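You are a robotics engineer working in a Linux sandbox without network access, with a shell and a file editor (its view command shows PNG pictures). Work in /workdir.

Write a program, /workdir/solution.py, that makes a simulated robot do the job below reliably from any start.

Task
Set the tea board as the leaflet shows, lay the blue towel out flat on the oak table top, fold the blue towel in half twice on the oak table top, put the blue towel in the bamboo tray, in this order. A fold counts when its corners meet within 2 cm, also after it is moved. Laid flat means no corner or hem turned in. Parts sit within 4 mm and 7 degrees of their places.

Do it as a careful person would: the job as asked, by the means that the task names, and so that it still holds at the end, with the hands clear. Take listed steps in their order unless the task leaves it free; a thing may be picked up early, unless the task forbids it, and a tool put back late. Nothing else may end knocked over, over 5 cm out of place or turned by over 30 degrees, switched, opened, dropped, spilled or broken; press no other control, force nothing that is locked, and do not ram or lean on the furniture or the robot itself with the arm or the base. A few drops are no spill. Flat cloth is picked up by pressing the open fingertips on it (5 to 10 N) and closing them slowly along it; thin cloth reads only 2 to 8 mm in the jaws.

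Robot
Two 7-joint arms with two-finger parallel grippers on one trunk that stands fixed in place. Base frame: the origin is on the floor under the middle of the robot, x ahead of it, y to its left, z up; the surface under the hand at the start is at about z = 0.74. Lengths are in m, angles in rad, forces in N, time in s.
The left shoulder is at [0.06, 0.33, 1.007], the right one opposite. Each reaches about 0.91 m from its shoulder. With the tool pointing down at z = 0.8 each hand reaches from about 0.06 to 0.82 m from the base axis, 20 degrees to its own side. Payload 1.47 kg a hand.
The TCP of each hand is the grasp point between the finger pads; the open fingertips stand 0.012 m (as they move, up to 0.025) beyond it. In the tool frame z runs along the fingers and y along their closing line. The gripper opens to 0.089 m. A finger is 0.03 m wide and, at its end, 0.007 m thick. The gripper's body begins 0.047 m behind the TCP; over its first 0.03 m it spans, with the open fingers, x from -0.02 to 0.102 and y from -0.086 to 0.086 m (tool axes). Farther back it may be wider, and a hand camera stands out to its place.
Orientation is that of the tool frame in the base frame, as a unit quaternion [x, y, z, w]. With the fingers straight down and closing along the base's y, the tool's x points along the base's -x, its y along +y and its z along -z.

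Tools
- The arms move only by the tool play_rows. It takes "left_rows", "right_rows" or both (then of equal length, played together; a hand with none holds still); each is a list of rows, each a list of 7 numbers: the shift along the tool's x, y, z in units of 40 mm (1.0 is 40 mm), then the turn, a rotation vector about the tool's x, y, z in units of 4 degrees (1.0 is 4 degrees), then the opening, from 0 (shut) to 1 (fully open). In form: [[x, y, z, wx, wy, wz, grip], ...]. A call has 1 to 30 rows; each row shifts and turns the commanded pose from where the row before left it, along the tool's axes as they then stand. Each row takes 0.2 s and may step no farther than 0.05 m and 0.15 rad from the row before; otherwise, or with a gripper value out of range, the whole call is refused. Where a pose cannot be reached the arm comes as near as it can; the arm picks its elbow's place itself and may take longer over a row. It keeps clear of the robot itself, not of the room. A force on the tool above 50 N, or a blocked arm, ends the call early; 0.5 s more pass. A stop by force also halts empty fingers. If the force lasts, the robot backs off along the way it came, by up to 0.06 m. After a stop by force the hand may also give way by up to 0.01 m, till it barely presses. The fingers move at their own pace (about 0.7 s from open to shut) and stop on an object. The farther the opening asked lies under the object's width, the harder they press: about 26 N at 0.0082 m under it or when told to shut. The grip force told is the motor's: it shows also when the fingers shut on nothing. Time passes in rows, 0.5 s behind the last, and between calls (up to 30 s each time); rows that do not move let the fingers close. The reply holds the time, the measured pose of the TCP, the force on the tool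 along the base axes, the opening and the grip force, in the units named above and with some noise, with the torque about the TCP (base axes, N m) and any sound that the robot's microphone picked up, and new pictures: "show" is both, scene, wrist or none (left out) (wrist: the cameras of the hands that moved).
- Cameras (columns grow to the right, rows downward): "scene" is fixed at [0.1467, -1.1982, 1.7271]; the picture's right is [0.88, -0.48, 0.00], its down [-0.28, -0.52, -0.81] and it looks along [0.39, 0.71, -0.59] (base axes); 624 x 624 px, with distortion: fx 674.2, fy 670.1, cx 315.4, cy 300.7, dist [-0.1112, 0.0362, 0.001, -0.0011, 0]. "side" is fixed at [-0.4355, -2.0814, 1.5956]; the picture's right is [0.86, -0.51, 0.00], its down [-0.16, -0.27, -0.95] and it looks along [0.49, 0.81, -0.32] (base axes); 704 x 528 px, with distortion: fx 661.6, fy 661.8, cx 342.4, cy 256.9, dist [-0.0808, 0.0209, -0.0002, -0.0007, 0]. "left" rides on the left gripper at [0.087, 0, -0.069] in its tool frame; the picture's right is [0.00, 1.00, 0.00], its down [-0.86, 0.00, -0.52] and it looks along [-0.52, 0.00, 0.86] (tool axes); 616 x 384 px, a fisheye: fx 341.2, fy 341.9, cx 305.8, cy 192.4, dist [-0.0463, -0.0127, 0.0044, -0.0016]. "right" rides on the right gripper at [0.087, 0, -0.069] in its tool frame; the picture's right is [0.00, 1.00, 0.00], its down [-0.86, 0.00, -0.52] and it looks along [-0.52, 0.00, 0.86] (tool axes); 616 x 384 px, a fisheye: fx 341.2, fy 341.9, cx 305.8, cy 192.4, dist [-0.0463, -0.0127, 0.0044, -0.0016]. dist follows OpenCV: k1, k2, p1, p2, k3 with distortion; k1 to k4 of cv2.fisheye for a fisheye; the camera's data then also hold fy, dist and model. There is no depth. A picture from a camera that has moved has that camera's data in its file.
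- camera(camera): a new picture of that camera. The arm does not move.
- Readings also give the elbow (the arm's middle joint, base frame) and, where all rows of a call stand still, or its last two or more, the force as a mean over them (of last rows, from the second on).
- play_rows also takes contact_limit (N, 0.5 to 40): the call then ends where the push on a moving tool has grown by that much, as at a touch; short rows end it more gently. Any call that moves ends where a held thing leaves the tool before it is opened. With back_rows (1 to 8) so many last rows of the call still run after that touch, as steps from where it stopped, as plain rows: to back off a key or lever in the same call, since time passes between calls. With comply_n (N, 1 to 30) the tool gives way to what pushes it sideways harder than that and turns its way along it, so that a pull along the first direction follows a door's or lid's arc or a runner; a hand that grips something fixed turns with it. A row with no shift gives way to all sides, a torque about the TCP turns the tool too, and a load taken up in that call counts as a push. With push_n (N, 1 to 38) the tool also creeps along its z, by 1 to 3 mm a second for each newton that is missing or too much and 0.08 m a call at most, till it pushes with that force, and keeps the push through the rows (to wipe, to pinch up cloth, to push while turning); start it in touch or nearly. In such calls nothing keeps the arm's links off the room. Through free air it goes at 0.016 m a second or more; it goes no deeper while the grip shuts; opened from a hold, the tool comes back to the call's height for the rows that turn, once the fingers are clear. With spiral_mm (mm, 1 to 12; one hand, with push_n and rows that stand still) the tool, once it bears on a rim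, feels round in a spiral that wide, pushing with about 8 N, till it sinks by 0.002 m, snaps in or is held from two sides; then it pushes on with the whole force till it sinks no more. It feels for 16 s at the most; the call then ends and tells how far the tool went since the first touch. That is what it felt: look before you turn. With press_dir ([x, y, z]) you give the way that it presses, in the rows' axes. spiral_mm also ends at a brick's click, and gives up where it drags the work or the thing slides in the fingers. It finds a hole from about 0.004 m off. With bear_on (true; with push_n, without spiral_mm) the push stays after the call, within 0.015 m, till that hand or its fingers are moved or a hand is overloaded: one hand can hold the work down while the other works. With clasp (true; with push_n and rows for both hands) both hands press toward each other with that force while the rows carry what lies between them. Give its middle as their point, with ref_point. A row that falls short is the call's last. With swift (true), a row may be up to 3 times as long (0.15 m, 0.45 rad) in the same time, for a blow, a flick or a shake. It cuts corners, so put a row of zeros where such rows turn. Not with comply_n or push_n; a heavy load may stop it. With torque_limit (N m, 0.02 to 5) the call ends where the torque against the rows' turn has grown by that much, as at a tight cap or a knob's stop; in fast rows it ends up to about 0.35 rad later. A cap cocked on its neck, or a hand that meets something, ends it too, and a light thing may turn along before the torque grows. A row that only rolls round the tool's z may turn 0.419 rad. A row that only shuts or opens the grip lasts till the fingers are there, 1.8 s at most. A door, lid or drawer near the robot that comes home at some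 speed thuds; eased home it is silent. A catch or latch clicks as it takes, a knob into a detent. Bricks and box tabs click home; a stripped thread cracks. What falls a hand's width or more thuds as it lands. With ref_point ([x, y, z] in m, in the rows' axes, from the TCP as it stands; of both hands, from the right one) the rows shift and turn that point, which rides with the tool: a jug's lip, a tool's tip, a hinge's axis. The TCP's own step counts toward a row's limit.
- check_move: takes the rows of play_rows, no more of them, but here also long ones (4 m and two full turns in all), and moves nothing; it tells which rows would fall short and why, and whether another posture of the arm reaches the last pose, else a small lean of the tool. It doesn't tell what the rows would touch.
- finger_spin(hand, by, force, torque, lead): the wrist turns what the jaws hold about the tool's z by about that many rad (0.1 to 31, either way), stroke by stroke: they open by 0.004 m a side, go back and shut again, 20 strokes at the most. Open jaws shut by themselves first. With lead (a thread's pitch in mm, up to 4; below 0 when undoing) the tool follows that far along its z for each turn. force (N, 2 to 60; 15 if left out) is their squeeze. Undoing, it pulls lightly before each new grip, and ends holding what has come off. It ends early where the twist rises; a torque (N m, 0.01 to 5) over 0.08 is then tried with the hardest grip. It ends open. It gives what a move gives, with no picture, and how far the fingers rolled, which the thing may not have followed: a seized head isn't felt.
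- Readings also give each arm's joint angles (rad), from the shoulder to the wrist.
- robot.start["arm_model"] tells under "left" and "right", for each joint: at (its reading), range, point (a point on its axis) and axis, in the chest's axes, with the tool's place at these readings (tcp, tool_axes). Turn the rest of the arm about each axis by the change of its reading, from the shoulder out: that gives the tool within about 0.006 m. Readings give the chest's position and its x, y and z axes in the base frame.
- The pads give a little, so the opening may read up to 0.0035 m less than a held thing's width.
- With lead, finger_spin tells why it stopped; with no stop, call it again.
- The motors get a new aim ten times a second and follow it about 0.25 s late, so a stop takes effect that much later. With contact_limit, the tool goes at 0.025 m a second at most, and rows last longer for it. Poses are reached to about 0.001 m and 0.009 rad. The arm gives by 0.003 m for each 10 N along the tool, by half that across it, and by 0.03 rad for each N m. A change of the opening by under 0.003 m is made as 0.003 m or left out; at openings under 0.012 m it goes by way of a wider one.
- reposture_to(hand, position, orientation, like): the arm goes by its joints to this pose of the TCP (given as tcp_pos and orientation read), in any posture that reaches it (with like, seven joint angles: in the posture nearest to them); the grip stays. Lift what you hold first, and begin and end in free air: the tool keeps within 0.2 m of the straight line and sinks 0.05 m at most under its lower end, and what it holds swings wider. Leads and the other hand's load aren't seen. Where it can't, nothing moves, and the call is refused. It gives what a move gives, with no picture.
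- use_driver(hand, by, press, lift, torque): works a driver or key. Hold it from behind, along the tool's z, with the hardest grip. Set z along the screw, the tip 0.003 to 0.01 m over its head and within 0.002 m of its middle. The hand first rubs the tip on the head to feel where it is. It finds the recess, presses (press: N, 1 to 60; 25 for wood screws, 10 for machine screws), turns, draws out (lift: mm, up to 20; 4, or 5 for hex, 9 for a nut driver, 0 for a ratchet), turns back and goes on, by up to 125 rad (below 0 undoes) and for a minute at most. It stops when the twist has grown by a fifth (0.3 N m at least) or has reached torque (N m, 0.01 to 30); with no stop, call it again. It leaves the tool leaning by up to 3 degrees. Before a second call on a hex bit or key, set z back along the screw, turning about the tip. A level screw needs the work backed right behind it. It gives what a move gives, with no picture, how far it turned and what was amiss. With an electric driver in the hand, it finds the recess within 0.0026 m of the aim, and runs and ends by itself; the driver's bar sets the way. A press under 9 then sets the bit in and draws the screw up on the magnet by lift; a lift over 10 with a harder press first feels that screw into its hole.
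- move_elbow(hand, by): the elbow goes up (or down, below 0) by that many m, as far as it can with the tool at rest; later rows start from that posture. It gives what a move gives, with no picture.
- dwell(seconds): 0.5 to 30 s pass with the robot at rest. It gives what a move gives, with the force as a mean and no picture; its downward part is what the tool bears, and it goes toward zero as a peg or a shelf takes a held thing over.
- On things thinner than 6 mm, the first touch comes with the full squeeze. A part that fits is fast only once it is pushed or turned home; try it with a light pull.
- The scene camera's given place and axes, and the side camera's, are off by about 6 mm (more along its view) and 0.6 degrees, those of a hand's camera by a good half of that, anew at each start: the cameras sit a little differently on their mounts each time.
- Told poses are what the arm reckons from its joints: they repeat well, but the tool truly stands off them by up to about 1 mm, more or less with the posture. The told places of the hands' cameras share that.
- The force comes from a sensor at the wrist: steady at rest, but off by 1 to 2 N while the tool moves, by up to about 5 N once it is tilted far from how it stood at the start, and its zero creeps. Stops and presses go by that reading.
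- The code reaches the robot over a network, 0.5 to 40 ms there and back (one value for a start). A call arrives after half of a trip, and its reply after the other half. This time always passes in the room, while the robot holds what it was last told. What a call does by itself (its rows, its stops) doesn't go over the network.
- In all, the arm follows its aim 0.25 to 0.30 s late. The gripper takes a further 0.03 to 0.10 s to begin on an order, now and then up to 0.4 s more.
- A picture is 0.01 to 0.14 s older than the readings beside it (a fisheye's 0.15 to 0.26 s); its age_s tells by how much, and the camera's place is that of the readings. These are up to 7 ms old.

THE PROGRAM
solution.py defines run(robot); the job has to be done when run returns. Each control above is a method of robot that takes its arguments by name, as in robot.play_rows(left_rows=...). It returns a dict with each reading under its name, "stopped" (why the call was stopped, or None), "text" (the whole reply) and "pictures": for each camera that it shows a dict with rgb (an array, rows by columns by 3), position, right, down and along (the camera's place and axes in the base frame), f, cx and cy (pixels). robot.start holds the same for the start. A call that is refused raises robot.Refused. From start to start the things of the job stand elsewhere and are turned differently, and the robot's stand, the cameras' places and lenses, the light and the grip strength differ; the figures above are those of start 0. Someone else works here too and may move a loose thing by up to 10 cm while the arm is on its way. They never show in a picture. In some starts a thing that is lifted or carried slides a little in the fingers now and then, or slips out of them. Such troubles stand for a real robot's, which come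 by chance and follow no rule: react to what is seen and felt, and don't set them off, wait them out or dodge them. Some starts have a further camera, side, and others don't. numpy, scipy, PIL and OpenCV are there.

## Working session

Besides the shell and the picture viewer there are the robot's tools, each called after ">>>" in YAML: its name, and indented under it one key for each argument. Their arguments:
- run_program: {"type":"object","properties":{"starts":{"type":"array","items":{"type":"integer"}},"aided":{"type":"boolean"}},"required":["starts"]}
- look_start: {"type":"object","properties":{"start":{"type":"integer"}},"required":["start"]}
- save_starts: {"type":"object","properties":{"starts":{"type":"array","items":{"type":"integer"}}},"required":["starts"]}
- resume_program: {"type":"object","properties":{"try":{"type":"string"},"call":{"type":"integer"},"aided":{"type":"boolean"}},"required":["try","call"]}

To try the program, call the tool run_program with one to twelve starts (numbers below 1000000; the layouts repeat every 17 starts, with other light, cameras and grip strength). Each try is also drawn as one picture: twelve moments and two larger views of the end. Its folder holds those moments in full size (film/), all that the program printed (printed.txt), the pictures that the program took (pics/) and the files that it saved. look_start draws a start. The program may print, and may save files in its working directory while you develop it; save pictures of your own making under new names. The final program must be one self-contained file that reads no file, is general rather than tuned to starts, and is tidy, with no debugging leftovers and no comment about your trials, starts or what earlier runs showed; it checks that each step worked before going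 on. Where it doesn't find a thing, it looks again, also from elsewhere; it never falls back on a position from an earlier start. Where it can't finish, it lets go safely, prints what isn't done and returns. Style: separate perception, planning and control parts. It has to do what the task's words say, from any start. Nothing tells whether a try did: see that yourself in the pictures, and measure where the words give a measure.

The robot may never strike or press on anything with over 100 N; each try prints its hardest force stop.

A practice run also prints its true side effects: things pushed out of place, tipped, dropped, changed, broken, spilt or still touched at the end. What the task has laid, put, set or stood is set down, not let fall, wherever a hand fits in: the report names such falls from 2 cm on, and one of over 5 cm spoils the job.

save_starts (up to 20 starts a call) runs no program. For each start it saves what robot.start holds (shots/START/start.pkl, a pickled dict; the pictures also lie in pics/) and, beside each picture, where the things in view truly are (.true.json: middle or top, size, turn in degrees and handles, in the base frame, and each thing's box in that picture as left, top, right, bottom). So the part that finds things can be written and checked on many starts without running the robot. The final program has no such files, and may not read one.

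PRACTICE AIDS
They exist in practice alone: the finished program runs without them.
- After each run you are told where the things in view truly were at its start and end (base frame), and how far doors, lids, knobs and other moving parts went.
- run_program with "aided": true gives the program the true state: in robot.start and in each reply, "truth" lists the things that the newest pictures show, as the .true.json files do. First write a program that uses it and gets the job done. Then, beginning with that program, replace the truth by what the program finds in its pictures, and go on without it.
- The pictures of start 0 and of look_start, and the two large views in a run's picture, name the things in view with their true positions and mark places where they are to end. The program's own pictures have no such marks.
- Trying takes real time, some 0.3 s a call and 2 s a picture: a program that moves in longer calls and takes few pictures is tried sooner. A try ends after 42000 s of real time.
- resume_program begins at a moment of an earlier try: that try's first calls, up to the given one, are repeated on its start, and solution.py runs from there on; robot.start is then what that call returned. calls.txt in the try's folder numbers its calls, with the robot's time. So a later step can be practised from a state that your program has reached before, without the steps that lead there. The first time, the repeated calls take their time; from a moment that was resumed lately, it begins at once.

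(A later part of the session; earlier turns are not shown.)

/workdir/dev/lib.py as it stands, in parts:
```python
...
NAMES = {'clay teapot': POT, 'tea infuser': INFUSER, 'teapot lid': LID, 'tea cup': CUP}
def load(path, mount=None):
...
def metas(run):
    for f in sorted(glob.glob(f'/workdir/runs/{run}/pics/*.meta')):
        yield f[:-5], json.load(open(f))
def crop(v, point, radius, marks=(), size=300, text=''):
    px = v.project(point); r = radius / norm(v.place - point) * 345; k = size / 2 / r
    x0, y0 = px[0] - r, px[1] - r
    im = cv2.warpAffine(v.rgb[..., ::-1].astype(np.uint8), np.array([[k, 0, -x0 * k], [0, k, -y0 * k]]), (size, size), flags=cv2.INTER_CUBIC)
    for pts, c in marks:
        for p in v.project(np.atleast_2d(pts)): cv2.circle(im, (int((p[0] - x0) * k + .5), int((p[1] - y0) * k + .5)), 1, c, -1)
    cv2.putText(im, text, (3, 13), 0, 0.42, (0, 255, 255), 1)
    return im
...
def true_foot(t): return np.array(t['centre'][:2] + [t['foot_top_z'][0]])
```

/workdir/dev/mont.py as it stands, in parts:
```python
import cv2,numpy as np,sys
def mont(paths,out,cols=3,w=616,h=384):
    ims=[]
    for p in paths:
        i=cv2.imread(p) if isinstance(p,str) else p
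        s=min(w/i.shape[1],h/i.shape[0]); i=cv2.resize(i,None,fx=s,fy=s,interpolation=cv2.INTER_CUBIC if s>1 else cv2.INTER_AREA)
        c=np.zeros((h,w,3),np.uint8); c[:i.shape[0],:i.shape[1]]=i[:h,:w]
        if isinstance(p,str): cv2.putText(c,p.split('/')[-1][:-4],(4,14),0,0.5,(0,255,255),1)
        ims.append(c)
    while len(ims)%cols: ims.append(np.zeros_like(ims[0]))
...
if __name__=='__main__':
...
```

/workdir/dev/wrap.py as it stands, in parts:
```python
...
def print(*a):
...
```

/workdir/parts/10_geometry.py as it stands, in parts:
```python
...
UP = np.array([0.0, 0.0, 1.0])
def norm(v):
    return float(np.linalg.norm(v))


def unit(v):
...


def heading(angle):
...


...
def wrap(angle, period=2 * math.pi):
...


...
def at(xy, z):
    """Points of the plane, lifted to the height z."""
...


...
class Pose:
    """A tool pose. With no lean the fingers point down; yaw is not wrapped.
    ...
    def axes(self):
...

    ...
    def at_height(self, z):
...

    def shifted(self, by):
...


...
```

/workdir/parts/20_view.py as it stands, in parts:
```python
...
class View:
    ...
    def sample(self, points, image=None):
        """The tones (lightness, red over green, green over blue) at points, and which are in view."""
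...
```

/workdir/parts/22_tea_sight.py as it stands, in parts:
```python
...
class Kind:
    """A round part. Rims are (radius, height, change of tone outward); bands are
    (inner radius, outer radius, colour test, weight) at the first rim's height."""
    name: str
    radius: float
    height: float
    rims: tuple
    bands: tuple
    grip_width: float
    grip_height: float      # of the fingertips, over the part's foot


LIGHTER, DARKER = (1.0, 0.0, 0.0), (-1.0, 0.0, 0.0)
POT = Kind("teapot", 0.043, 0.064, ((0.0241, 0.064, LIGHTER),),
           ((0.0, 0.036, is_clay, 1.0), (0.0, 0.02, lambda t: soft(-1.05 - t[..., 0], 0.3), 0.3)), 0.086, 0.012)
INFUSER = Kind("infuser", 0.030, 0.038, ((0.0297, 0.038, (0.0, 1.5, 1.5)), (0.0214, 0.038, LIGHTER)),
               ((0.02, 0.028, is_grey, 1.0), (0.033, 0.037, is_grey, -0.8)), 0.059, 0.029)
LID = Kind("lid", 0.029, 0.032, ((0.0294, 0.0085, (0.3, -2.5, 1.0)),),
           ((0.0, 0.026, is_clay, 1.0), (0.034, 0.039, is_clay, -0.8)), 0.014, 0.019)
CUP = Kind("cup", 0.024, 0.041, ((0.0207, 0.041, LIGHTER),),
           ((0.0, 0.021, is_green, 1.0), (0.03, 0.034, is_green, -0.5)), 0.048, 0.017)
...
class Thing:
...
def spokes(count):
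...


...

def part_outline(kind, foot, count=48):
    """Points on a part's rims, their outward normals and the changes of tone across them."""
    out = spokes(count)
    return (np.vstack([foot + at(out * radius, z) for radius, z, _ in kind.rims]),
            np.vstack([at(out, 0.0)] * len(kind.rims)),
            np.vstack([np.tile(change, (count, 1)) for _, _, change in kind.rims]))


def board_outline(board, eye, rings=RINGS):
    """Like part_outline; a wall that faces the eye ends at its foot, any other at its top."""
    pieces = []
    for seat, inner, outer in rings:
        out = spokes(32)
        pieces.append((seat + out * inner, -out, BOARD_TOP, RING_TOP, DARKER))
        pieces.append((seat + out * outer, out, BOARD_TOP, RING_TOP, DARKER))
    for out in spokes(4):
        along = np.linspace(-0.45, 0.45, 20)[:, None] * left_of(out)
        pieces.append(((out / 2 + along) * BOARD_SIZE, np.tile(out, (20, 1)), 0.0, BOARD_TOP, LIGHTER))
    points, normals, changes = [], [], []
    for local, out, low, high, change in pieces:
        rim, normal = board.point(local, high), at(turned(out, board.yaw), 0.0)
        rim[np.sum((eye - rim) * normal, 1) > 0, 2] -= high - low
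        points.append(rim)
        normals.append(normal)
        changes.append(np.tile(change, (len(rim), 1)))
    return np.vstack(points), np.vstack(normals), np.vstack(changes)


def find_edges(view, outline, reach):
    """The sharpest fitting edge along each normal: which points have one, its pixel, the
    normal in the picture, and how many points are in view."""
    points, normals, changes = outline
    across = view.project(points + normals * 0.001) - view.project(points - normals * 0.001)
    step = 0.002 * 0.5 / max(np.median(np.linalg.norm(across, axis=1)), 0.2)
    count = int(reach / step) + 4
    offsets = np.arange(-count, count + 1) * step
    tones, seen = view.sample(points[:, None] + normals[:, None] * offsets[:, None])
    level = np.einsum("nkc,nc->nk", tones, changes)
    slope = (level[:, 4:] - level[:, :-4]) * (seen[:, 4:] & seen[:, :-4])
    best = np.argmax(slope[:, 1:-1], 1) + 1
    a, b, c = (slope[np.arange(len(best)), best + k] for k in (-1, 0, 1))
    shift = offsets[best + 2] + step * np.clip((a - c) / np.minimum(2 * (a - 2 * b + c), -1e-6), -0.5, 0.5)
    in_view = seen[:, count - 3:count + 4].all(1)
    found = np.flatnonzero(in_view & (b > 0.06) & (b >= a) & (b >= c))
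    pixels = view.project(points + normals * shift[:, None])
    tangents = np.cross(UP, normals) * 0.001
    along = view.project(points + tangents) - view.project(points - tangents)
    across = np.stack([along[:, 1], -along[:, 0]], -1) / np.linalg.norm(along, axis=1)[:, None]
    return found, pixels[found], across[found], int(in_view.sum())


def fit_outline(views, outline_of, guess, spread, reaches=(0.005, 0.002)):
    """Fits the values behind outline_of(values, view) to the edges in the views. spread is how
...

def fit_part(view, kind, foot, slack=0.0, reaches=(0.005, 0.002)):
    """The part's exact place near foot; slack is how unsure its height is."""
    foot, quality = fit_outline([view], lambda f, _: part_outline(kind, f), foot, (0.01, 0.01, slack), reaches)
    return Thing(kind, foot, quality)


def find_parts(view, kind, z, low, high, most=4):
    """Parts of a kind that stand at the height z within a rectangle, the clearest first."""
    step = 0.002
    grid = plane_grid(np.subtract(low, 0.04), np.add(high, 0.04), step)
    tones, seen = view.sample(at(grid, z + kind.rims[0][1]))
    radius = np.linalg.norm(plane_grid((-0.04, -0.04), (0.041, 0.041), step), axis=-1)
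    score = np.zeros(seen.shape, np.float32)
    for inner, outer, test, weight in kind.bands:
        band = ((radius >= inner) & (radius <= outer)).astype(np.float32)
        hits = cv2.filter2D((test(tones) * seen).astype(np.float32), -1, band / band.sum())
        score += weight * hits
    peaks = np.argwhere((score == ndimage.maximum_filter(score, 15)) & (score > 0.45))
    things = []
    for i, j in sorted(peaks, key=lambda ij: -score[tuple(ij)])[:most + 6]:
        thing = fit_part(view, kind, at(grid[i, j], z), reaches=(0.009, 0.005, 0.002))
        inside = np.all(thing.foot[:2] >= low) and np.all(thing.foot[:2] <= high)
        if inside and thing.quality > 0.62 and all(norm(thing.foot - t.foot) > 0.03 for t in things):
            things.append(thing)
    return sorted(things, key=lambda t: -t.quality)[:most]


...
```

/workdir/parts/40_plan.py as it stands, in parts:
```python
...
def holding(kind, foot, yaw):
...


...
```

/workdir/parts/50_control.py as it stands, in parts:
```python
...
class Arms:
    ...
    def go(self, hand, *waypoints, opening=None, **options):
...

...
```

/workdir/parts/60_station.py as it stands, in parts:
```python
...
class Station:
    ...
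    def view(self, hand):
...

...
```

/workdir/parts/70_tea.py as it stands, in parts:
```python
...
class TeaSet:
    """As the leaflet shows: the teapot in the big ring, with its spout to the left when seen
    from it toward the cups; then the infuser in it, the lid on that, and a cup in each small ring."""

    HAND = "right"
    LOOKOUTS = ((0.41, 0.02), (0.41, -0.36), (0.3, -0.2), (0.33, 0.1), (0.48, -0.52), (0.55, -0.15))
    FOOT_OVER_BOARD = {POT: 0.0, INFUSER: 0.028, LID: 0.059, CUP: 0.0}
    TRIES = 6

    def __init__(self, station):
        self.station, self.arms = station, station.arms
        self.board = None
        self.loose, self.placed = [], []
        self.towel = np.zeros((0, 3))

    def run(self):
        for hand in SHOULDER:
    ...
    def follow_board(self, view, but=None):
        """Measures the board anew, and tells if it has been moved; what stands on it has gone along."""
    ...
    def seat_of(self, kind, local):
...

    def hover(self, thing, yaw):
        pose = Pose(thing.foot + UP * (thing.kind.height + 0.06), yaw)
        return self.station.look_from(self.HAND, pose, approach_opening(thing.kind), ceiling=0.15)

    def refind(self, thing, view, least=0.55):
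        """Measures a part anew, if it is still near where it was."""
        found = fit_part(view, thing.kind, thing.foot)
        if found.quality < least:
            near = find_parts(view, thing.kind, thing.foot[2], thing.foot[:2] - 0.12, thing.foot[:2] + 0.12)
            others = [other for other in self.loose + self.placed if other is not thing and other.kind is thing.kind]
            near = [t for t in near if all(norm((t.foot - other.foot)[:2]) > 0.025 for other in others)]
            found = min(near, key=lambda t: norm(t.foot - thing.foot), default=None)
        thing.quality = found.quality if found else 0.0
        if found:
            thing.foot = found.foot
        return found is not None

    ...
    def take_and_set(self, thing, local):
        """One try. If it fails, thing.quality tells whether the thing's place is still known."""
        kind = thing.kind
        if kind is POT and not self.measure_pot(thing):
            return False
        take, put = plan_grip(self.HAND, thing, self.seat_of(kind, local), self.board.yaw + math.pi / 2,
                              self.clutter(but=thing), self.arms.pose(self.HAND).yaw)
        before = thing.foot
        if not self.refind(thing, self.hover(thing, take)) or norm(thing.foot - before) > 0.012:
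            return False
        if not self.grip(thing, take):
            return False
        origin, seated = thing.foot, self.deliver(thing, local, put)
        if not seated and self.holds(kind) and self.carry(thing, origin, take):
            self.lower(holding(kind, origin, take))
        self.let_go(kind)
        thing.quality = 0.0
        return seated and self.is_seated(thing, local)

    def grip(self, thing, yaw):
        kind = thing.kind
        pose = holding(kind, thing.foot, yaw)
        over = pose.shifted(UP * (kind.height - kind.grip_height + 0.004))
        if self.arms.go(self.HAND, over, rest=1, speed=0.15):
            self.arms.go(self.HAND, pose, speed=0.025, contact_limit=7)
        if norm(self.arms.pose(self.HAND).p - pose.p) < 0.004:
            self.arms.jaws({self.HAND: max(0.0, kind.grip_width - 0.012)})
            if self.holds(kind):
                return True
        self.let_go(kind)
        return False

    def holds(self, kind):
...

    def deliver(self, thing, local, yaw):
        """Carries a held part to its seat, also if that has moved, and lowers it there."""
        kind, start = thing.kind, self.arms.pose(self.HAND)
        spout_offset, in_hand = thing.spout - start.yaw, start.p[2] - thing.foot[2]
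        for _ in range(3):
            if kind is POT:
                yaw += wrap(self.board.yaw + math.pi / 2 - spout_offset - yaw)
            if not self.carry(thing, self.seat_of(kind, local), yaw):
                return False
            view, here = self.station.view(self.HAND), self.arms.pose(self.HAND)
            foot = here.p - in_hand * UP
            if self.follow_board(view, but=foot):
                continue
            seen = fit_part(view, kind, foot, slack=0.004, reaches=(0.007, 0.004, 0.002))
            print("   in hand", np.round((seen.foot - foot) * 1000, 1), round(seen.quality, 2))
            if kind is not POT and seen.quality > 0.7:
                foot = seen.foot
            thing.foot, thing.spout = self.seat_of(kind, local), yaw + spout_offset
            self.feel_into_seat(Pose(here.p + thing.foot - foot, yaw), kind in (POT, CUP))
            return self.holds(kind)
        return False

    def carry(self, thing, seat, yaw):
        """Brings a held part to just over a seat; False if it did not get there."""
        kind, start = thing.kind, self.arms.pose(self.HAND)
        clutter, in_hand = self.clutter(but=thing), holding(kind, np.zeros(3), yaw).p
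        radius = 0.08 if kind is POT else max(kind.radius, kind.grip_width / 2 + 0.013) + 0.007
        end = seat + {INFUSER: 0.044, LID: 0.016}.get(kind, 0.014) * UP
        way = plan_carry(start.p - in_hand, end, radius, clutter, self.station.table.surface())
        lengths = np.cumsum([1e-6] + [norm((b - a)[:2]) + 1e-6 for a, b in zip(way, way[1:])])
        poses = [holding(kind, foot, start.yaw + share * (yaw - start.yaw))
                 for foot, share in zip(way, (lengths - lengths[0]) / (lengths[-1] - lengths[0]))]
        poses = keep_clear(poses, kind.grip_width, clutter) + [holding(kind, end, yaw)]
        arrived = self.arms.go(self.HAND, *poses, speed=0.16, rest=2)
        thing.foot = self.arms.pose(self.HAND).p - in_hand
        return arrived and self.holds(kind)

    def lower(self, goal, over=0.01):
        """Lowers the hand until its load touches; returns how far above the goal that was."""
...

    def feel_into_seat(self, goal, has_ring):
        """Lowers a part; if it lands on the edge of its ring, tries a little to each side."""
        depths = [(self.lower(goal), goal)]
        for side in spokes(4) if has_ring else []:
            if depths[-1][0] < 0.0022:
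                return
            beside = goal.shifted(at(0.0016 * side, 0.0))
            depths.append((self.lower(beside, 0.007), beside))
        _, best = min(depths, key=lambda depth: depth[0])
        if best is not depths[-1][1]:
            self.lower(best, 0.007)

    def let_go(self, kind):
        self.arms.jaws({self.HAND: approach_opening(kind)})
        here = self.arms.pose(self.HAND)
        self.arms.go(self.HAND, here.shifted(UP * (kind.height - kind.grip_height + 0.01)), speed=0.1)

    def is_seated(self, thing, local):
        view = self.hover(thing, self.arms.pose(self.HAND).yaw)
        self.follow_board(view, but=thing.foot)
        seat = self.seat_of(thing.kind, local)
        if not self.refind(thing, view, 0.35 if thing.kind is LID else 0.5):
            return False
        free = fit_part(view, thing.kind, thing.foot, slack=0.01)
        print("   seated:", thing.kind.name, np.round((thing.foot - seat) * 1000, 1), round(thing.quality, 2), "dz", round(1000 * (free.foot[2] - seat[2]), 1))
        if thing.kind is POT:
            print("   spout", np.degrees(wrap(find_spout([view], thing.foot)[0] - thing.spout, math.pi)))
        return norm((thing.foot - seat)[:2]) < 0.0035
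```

```bash
cd /workdir && cat > /tmp/t8.py <<'EOF'
exec(open('/workdir/dev/lib.py').read())
ims=[]
for f,m in metas(sys.argv[1]):
    if m['who'][0] in ('take_and_set',) or (m['who'][0]=='hover'):
        v=load(f); tcp=np.array(m['tcp'])
        ts=[(t,NAMES[t['name']]) for t in m['truth'] if t['name'] in NAMES]
        t,k=min(ts,key=lambda tk:norm(np.array(tk[0]['centre'])-tcp))
        if m['who'][0]=='take_and_set' or k is CUP:
            print(f[-9:-6],m['who'][0][:5],k.name,'c-tcp',np.round((np.array(t['centre'])-tcp)*1000,1),'tilt',t['tilt'],'op',m['opening'],'camdir',np.round(unit((v.place-tcp)[:2]),1))
            if k is CUP: ims.append(crop(v,np.array(t['centre']),0.06,[],250,f"{f[-9:-6]} t{t['tilt']}"))
mont(ims,'/tmp/a.png',6,250,250)
EOF
python3 /tmp/t8.py 010_start4; grep -n "grip\|jaws" runs/010_start4/trace.txt | tail -22 | cut -c1-190
```

```text
028 take_ teapot c-tcp [-0.7 -1.6  7.9] tilt 0 op 0.0854 camdir [1.  0.1]
072 take_ teapot c-tcp [-0.1 -1.   6.2] tilt 0 op 0.0854 camdir [-1.  -0.1]
087 take_ infuser c-tcp [ -0.5  -1.1 -30.7] tilt 0 op 0.0569 camdir [-1.   0.2]
102 take_ lid c-tcp [ -0.3  -0.8 -27.9] tilt 0 op 0.016 camdir [-1.   0.2]
111 hover cup c-tcp [  1.7  -0.5 -80.4] tilt 0 op 0.0597 camdir [-1.   0.1]
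117 take_ cup c-tcp [ -0.6  -1.2 -19.2] tilt 1 op 0.0472 camdir [-1.   0.2]
135 hover cup c-tcp [  1.3  -2.7 -81.2] tilt 0 op 0.0601 camdir [-1.   0.1]
138 hover cup c-tcp [  1.8  -0.6 -80.9] tilt 0 op 0.0601 camdir [-0.  1.]
143 take_ cup c-tcp [  0.3  -2.4 -19.9] tilt 2 op 0.0468 camdir [-0.  1.]
150 hover cup c-tcp [  0.6  -0.4 -81.4] tilt 0 op 0.0597 camdir [-0.  1.]
152 hover cup c-tcp [  1.9  -0.2 -81.4] tilt 0 op 0.0597 camdir [0.6 0.8]
158 take_ cup c-tcp [ -0.6  -1.8 -19.3] tilt 0 op 0.046 camdir [0.6 0.8]
175 hover cup c-tcp [  0.2  -2.7 -78.4] tilt 12 op 0.0601 camdir [0.6 0.8]
178 hover cup c-tcp [  1.7  -0.3 -81.8] tilt 0 op 0.0601 camdir [-0.3 -0.9]
183 take_ cup c-tcp [  0.1  -1.3 -19.3] tilt 2 op 0.0472 camdir [-0.6 -0.8]
196 hover cup c-tcp [ -0.4   0.5 -80.9] tilt 0 op 0.0597 camdir [-0.6 -0.8]
69:69 t=121.8 real=437 take_and_set/grip/jaws  | r [0.3071, -0.2682, 0.7899] F[-0.1, -0.4, 0.2] op0.0581 ff28 q 0.0 -0.4 0.3 3.0 0.2 0.5 -2.9
74:74 t=131.4 real=477 take_and_set/let_go/jaws  | r [0.5417, -0.1481, 0.8376] F[-0.1, -0.2, 0.1] op0.0710 ff0 q 0.0 0.3 0.4 2.0 -0.2 0.8 -2.5
80:80 t=137.1 real=494 set_part/take_and_set/grip  | r [0.3908, -0.2715, 0.8013] F[-0.2, -0.4, 0.0] op0.0339 ff0 q -0.1 -0.1 0.3 2.7 0.1 0.5 -2.8
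81:81 t=138.4 real=497 set_part/take_and_set/grip  | r [0.3921, -0.272, 0.784] F[-0.3, -0.5, 0.1] op0.0339 ff0 q -0.1 -0.0 0.3 2.7 0.0 0.5 -2.8
82:82 t=139.4 real=500 take_and_set/grip/jaws  | r [0.3917, -0.273, 0.7839] F[-0.1, -0.7, 0.2] op0.0160 ff28 q -0.1 -0.1 0.3 2.7 0.0 0.5 -2.8
87:87 t=146.8 real=532 take_and_set/let_go/jaws  | r [0.5413, -0.1481, 0.8545] F[-0.2, -0.6, 0.1] op0.0335 ff0 q 0.0 0.3 0.3 2.0 -0.1 0.8 -2.5
93:93 t=152.3 real=551 set_part/take_and_set/grip  | r [0.3909, -0.1835, 0.8076] F[-0.3, -0.2, -0.1] op0.0597 ff0 q 0.0 -0.1 0.4 2.6 0.0 0.6 -2.6
94:94 t=154.0 real=557 set_part/take_and_set/grip  | r [0.3918, -0.1832, 0.7804] F[-0.1, -0.5, -0.2] op0.0597 ff0 q 0.0 0.0 0.4 2.6 -0.0 0.5 -2.5
95:95 t=155.2 real=561 take_and_set/grip/jaws  | r [0.3917, -0.1831, 0.7804] F[-0.1, -0.3, 0.2] op0.0472 ff28 q 0.0 0.0 0.4 2.6 -0.0 0.5 -2.5
110:110 t=173.2 real=650 take_and_set/let_go/jaws  | r [0.5961, -0.3017, 0.7938] F[-0.1, -0.3, -0.2] op0.0601 ff0 q -0.1 0.5 0.2 2.0 -0.1 0.7 -2.8
116:116 t=180.4 real=672 set_part/take_and_set/grip  | r [0.3863, -0.0388, 0.807] F[-0.1, -0.4, 0.0] op0.0601 ff0 q 0.2 0.2 0.5 2.4 -0.1 0.6 -0.7
117:117 t=182.2 real=677 set_part/take_and_set/grip  | r [0.3856, -0.0392, 0.7802] F[0.0, -0.5, -0.2] op0.0601 ff0 q 0.3 0.3 0.4 2.4 -0.2 0.6 -0.7
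118:118 t=183.1 real=680 take_and_set/grip/jaws  | r [0.3856, -0.0392, 0.7804] F[-0.2, -0.4, 0.2] op0.0472 ff28 q 0.3 0.3 0.4 2.4 -0.2 0.6 -0.7
123:123 t=191.4 real=718 take_and_set/let_go/jaws  | r [0.5876, -0.2316, 0.7961] F[-0.1, -0.4, -0.2] op0.0597 ff0 q -0.0 0.5 0.2 2.0 -0.2 0.7 -1.3
129:129 t=197.5 real=735 set_part/take_and_set/grip  | r [0.3068, -0.1799, 0.8082] F[0.0, -0.3, -0.2] op0.0597 ff0 q 0.1 -0.3 0.5 2.9 0.3 0.6 -0.5
130:130 t=199.2 real=739 set_part/take_and_set/grip  | r [0.3073, -0.1793, 0.7802] F[-0.1, -0.2, -0.1] op0.0597 ff0 q 0.1 -0.2 0.5 2.9 0.2 0.4 -0.5
131:131 t=200.1 real=743 take_and_set/grip/jaws  | r [0.3073, -0.1793, 0.7802] F[-0.1, -0.3, -0.1] op0.0460 ff26 q 0.1 -0.2 0.5 2.9 0.2 0.4 -0.5
146:146 t=217.4 real=822 take_and_set/let_go/jaws  | r [0.5209, -0.311, 0.7966] F[-0.1, -0.4, -0.2] op0.0601 ff0 q -0.2 0.3 0.2 2.3 -0.1 0.6 -0.8
152:152 t=226.3 real=847 set_part/take_and_set/grip  | r [0.2814, -0.0527, 0.8081] F[-0.1, -0.5, -0.2] op0.0601 ff0 q -0.3 -0.2 1.2 2.6 0.3 0.6 2.6
153:153 t=228.1 real=851 set_part/take_and_set/grip  | r [0.2807, -0.0533, 0.7803] F[-0.3, -0.3, -0.2] op0.0601 ff0 q -0.4 0.1 1.3 2.7 -0.1 0.5 2.9
154:154 t=229.0 real=855 take_and_set/grip/jaws  | r [0.2808, -0.0532, 0.7805] F[-0.7, -0.6, 1.2] op0.0472 ff28 q -0.4 0.1 1.3 2.7 -0.1 0.5 2.9
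165:165 t=243.2 real=934 take_and_set/let_go/jaws  | r [0.5171, -0.2419, 0.7922] F[-0.2, -0.4, -0.1] op0.0597 ff0 q -0.6 0.4 0.8 2.2 -0.4 0.7 2.8
```

View /tmp/a.png

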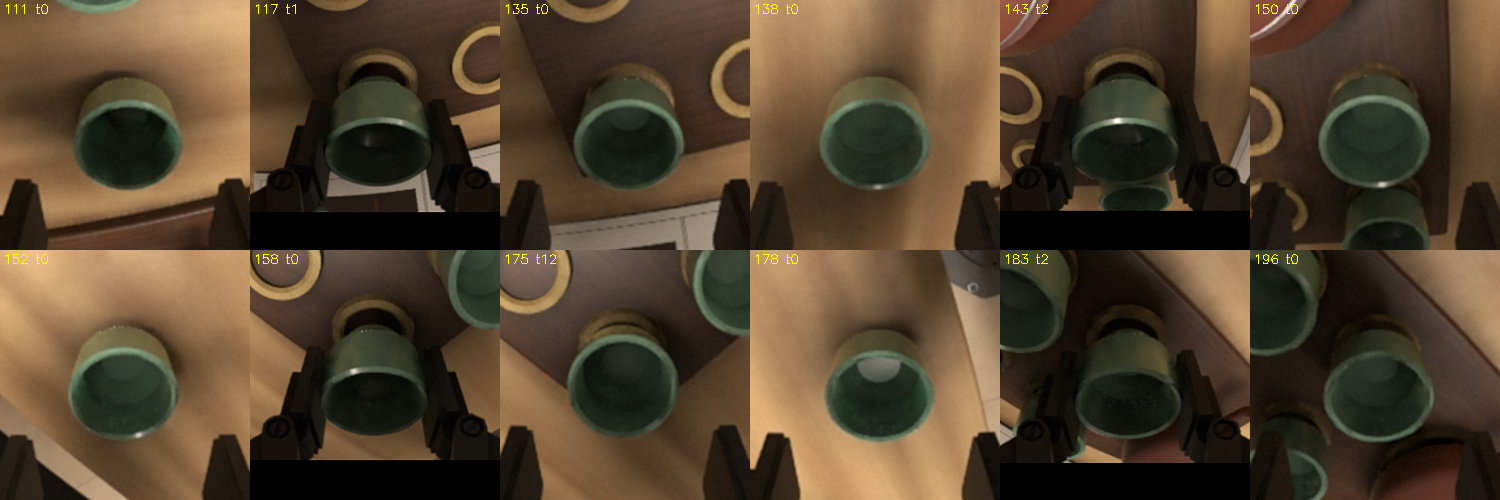

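```bash
cd /workdir && python3 - <<'EOF'
p='parts/22_tea_sight.py'; s=open(p).read()
a=s.index("def part_outline"); b=s.index("def board_outline")
s=s[:a]+'''def part_outline(kind, foot, eye, count=48):
    """Points on a part's rims and flanks, their outward normals and the changes of tone across them."""
    out = spokes(count)
    pieces = [(foot + at(out * radius, z), at(out, 0.0), change) for radius, z, change in kind.rims]
    for radius, z, change in kind.bellies:
        sight = foot + z * UP - eye
        aside = unit(np.cross(sight, UP))
        normals = out[:, :1] * aside + out[:, 1:] * unit(np.cross(aside, sight))
        normals = normals[abs(out[:, 1]) < 0.6] - unit(sight) * radius / norm(sight)
        normals /= np.linalg.norm(normals, axis=1, keepdims=True)
        pieces.append((foot + z * UP + radius * normals, normals, change))
    return (np.vstack([points for points, _, _ in pieces]), np.vstack([normals for _, normals, _ in pieces]),
            np.vstack([np.tile(change, (len(points), 1)) for points, _, change in pieces]))


'''+s[b:]
s=s.replace("""    grip_height: float      # of the fingertips, over the part's foot
""","""    grip_height: float      # of the fingertips, over the part's foot
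    bellies: tuple = ()
""")
s=s.replace("0.3)), 0.086, 0.012)","0.3)), 0.086, 0.012,\n           ((0.0428, 0.029, (0.0, -2.5, 1.0)),))")
a=s.index("def fit_part"); b=s.index("def find_parts")
s=s[:a]+'''def fit_part(view, kind, foot, spread=(0.01, 0.01, 0.0), reaches=(0.005, 0.002)):
    """The part's exact place near foot; spread is how unsure that is along each axis."""
    foot, quality = fit_outline([view], lambda foot, _: part_outline(kind, foot, view.place), foot, spread, reaches)
    return Thing(kind, foot, quality)


'''+s[b:]
s=s.replace("tangents = np.cross(UP, normals) * 0.001","tangents = np.cross(UP, normals) * 0.001")
open(p,'w').write(s)
EOF
cat > /tmp/t9.py <<'EOF'
exec(open('/workdir/dev/lib.py').read())
ims=[]
for run in ['010_start4','010_start8','008_start9','008_start0','008_start13','006_start3','006_start6']:
    n=0
    for f,m in metas(run):
        if m['who'][0] in ('take_and_set','hover','measure_pot'):
            v=load(f); c=v.place+v.axes[2]*(0.1 if m['who'][0]=='take_and_set' else 0.18)
            ts=[(t,NAMES[t['name']]) for t in m['truth'] if t['name'] in NAMES]
            t,k=min(ts,key=lambda tk:norm(np.array(tk[0]['centre'])-c))
            if k is POT and n<4:
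                foot=true_foot(t); foot[2]=t['centre'][2]-0.032; th=fit_part(v,k,foot); n+=1
                ims.append(crop(v,foot+0.03*UP,0.065,[(part_outline(POT,th.foot,v.place)[0],(0,255,0))],250,f"{run[-2:]} {f[-9:-6]} q{th.quality:.2f} {np.round((th.foot-foot)[:2]*1000,1)} t{t['tilt']}"))
mont(ims[:24],'/tmp/a.png',6,250,250)
EOF
python3 /tmp/t9.py
```

```text
(no output)
```

View /tmp/a.png

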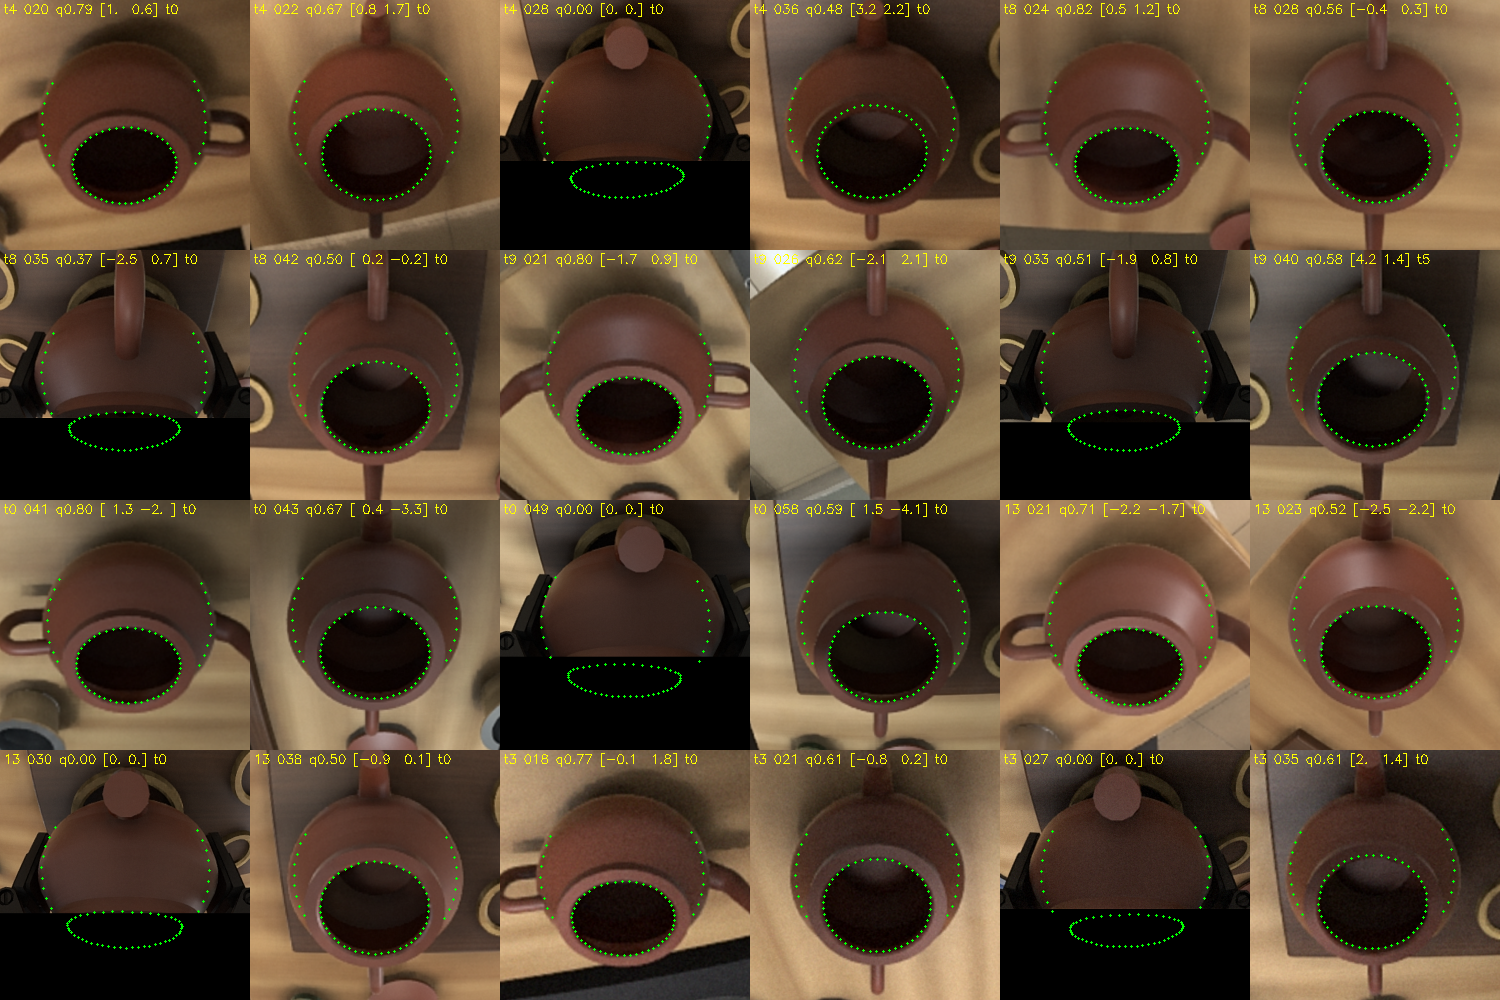

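```bash
cd /workdir && python3 - <<'EOF'
p='parts/22_tea_sight.py'; s=open(p).read()
a=s.index("def part_outline"); b=s.index("def board_outline")
s=s[:a]+'''def part_outline(kind, foot, count=48):
    """Points on a part's rims, their outward normals and the changes of tone across them."""
    out = spokes(count)
    return (np.vstack([foot + at(out * radius, z) for radius, z, _ in kind.rims]),
            np.vstack([at(out, 0.0)] * len(kind.rims)),
            np.vstack([np.tile(change, (count, 1)) for _, _, change in kind.rims]))


'''+s[b:]
s=s.replace("    bellies: tuple = ()\n","").replace(",\n           ((0.0428, 0.029, (0.0, -2.5, 1.0)),))",")")
a=s.index("def fit_part"); b=s.index("def find_parts")
s=s[:a]+'''def fit_part(view, kind, foot, spread=(0.01, 0.01, 0.0), reaches=(0.005, 0.002)):
    """The part's exact place near foot; spread is how unsure that is along each axis."""
    foot, quality = fit_outline([view], lambda foot, _: part_outline(kind, foot), foot, spread, reaches)
    inner, outer, has_colour, _ = kind.bands[0]
    band = np.linspace(inner, outer, 4)[:, None, None] * spokes(16)
    tones, seen = view.sample(foot + at(band, kind.rims[0][1]))
    coloured = seen.any() and has_colour(tones)[seen].mean() > 0.4
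    return Thing(kind, foot, quality if coloured else 0.0)


'''+s[b:]
open(p,'w').write(s)

p='parts/70_tea.py'; s=open(p).read()
s=s.replace("""        pose = Pose(thing.foot + UP * (thing.kind.height + 0.06), yaw)
""","""        back = 0.04 * heading(yaw) if thing.kind is POT else np.zeros(2)
        pose = Pose(thing.foot + at(-back, thing.kind.height + 0.06), yaw)
""")
s=s.replace("def refind(self, thing, view, least=0.55)","def refind(self, thing, view, least=0.45)")
a=s.index("        origin, seated = "); b=s.index("    def grip(")
s=s[:a]+'''        origin, gap = thing.foot, self.deliver(thing, local, put)
        if gap is None and self.holds(kind) and self.carry(thing, origin, take):
            self.lower(holding(kind, origin, take))
        self.let_go(kind)
        thing.quality = 0.0
        return gap is not None and self.is_seated(thing, local, sure=gap < self.SEATED)

'''+s[b:]
s=s.replace("    TRIES = 6\n","    SEATED = 0.0025         # a part that stops higher than this over its seat has landed on an edge\n    TRIES = 6\n")
s=s.replace('''        if self.arms.go(self.HAND, over, rest=1, speed=0.15):''','''        if self.arms.go(self.HAND, over.at_height(self.arms.pose(self.HAND).p[2]), over, rest=1, speed=0.15):''')
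a=s.index("    def deliver"); b=s.index("    def carry")
s=s[:a]+'''    def deliver(self, thing, local, yaw):
        """Carries a held part to its seat, also if that has moved, and lowers it there.
        Returns how far above the seat it stopped, or None."""
        kind, start = thing.kind, self.arms.pose(self.HAND)
        spout_offset, in_hand = thing.spout - start.yaw, start.p[2] - thing.foot[2]
        for _ in range(3):
            if kind is POT:
                yaw += wrap(self.board.yaw + math.pi / 2 - spout_offset - yaw)
            if not self.carry(thing, self.seat_of(kind, local), yaw):
                return None
            view = self.station.view(self.HAND)
            foot = self.arms.pose(self.HAND).p - in_hand * UP
            if self.follow_board(view, but=foot):
                continue
            seen = fit_part(view, kind, foot, (0.0005, 0.0005, 0.01), (0.01, 0.004, 0.002))
            slid = foot[2] - seen.foot[2] if seen.quality > 0.6 else 0.0
            print("   in hand", np.round((seen.foot - foot) * 1000, 1), round(seen.quality, 2))
            thing.foot, thing.spout = self.seat_of(kind, local), yaw + spout_offset
            fingers_on_pot = 0.008 if kind is INFUSER else 0.0
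            gap = self.feel_into_seat(Pose(thing.foot + (in_hand + max(slid * (slid > 0.0025), fingers_on_pot)) * UP, yaw))
            return gap if self.holds(kind) else None
        return None

'''+s[b:]
a=s.index("    def feel_into_seat"); b=s.index("    def let_go")
s=s[:a]+'''    def feel_into_seat(self, goal):
        """Lowers a part; if it lands on an edge, tries a little to each side."""
        tries = [(self.lower(goal), goal)]
        for side in spokes(4):
            if tries[-1][0] < self.SEATED:
                break
            beside = goal.shifted(at(0.0016 * side, 0.0))
            tries.append((self.lower(beside, tries[-1][0] + 0.002), beside))
        gap, best = min(tries, key=lambda tried: tried[0])
        return gap if best is tries[-1][1] else self.lower(best, tries[-1][0] + 0.002)

'''+s[b:]
a=s.index("    def is_seated")
s=s[:a]+'''    def is_seated(self, thing, local, sure):
        """Looks at a part that was set down; unless it was felt to sit, the picture has to be clear."""
        view = self.hover(thing, self.arms.pose(self.HAND).yaw)
        self.follow_board(view, but=thing.foot)
        seat = self.seat_of(thing.kind, local)
        if not self.refind(thing, view, 0.25 if sure else 0.45):
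            return False
        print("   seated:", thing.kind.name, np.round((thing.foot - seat) * 1000, 1), round(thing.quality, 2))
        miss = norm((thing.foot - seat)[:2])
        return miss < 0.004 if sure else miss < 0.002 and thing.quality > 0.8

'''
open(p,'w').write(s)
EOF
cat > /tmp/t9.py <<'EOF'
exec(open('/workdir/dev/lib.py').read())
for run in ['010_start4','010_start8']:
    out=[]
    for f,m in metas(run):
        if m['who'][0] in ('take_and_set','hover','measure_pot'):
            v=load(f); held=m['who'][0]=='take_and_set'; c=v.place+v.axes[2]*(0.1 if held else 0.18)
            ts=[(t,NAMES[t['name']]) for t in m['truth'] if t['name'] in NAMES]
            t,k=min(ts,key=lambda tk:norm(true_foot(tk[0])+tk[1].height*UP-c)-0.02*(tk[1] is LID)-0.01*(tk[1] is INFUSER))
            foot=true_foot(t); foot[2]=t['centre'][2]-k.height/2
            if held:
                foot[:2]=m['tcp'][:2]; r=[fit_part(v,k,foot+dz*UP,(0.0005,0.0005,0.01),(0.01,0.004,0.002)) for dz in(0,0.006)]
                out.append(f"HELD {k.name} "+' '.join(f"{(th.foot-foot)[2]*1000:.1f}/q{th.quality:.2f}" for th in r))
            else:
                th=fit_part(v,k,foot); out.append(f"{k.name} q{th.quality:.2f}")
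    print('; '.join(out))
EOF
python3 /tmp/t9.py
```

```text
teapot q1.00; teapot q0.83; HELD teapot 0.0/q0.00 6.0/q0.00; teapot q0.56; teapot q0.92; teapot q0.52; teapot q0.92; teapot q0.58; teapot q0.98; teapot q0.71; HELD teapot 0.0/q0.00 6.0/q0.00; teapot q0.77; infuser q0.99; HELD infuser 1.4/q0.64 -4.0/q0.64; infuser q0.94; lid q0.98; HELD lid -4.9/q0.67 -4.9/q0.73; infuser q0.00; cup q0.58; HELD cup 3.7/q0.90 3.7/q0.90; cup q0.94; cup q0.92; HELD cup -1.6/q0.91 -1.8/q0.91; cup q1.00; cup q0.77; HELD cup 4.5/q1.00 4.5/q1.00; cup q0.60; cup q0.69; HELD cup 1.3/q0.81 1.3/q0.81; cup q0.79
teapot q0.98; teapot q0.77; HELD teapot 0.0/q0.00 6.0/q0.00; teapot q0.62; infuser q0.97; HELD infuser 1.0/q0.81 1.0/q0.81; infuser q0.95; lid q1.00; HELD lid 3.4/q0.57 3.5/q0.63; infuser q0.00; cup q1.00; HELD cup 0.1/q0.91 0.1/q0.91; cup q0.96; cup q0.90; HELD cup 0.9/q0.76 5.3/q0.71; cup q1.00; cup q0.79; HELD cup 1.3/q0.50 6.0/q0.00; cup q0.92; cup q0.96; HELD cup -0.2/q1.00 -0.2/q1.00; cup q1.00
```

```bash
cd /workdir; ls; ls parts dev runs | head -150; wc -l parts/*; cat build.sh
```

```text
build.sh
dev
parts
pics
runs
shots
solution.py
start0
dev:
base0.py
cam.py
dbg.py
exp1.py
exp2.py
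exp3.py
kites.py
lib.py
logs.sh
mont.py
moves.py
wrap.py

parts:
00_head.py
10_geometry.py
20_view.py
22_tea_sight.py
24_table_sight.py
40_plan.py
50_control.py
60_station.py
70_tea.py

runs:
002_start0
003_start4
004_start0
004_start1
004_start13
005_start1
005_start10
005_start11
005_start14
005_start16
005_start2
005_start3
005_start4
005_start5
005_start6
005_start7
005_start8
006_start0
006_start1
006_start2
006_start3
006_start4
006_start5
006_start6
006_start7
007_start5
008_start0
008_start10
008_start13
008_start2
008_start4
008_start5
008_start8
008_start9
009_start9
010_start4
010_start8
   15 parts/00_head.py
   87 parts/10_geometry.py
   72 parts/20_view.py
  262 parts/22_tea_sight.py
   68 parts/24_table_sight.py
  151 parts/40_plan.py
  126 parts/50_control.py
   55 parts/60_station.py
  295 parts/70_tea.py
 1131 total
#!/bin/bash
# usage: build.sh dev/expN.py
cd /workdir && cat parts/*.py dev/wrap.py "$@" > solution.py && python3 -c "import ast;ast.parse(open('solution.py').read())" && wc -l solution.py
```

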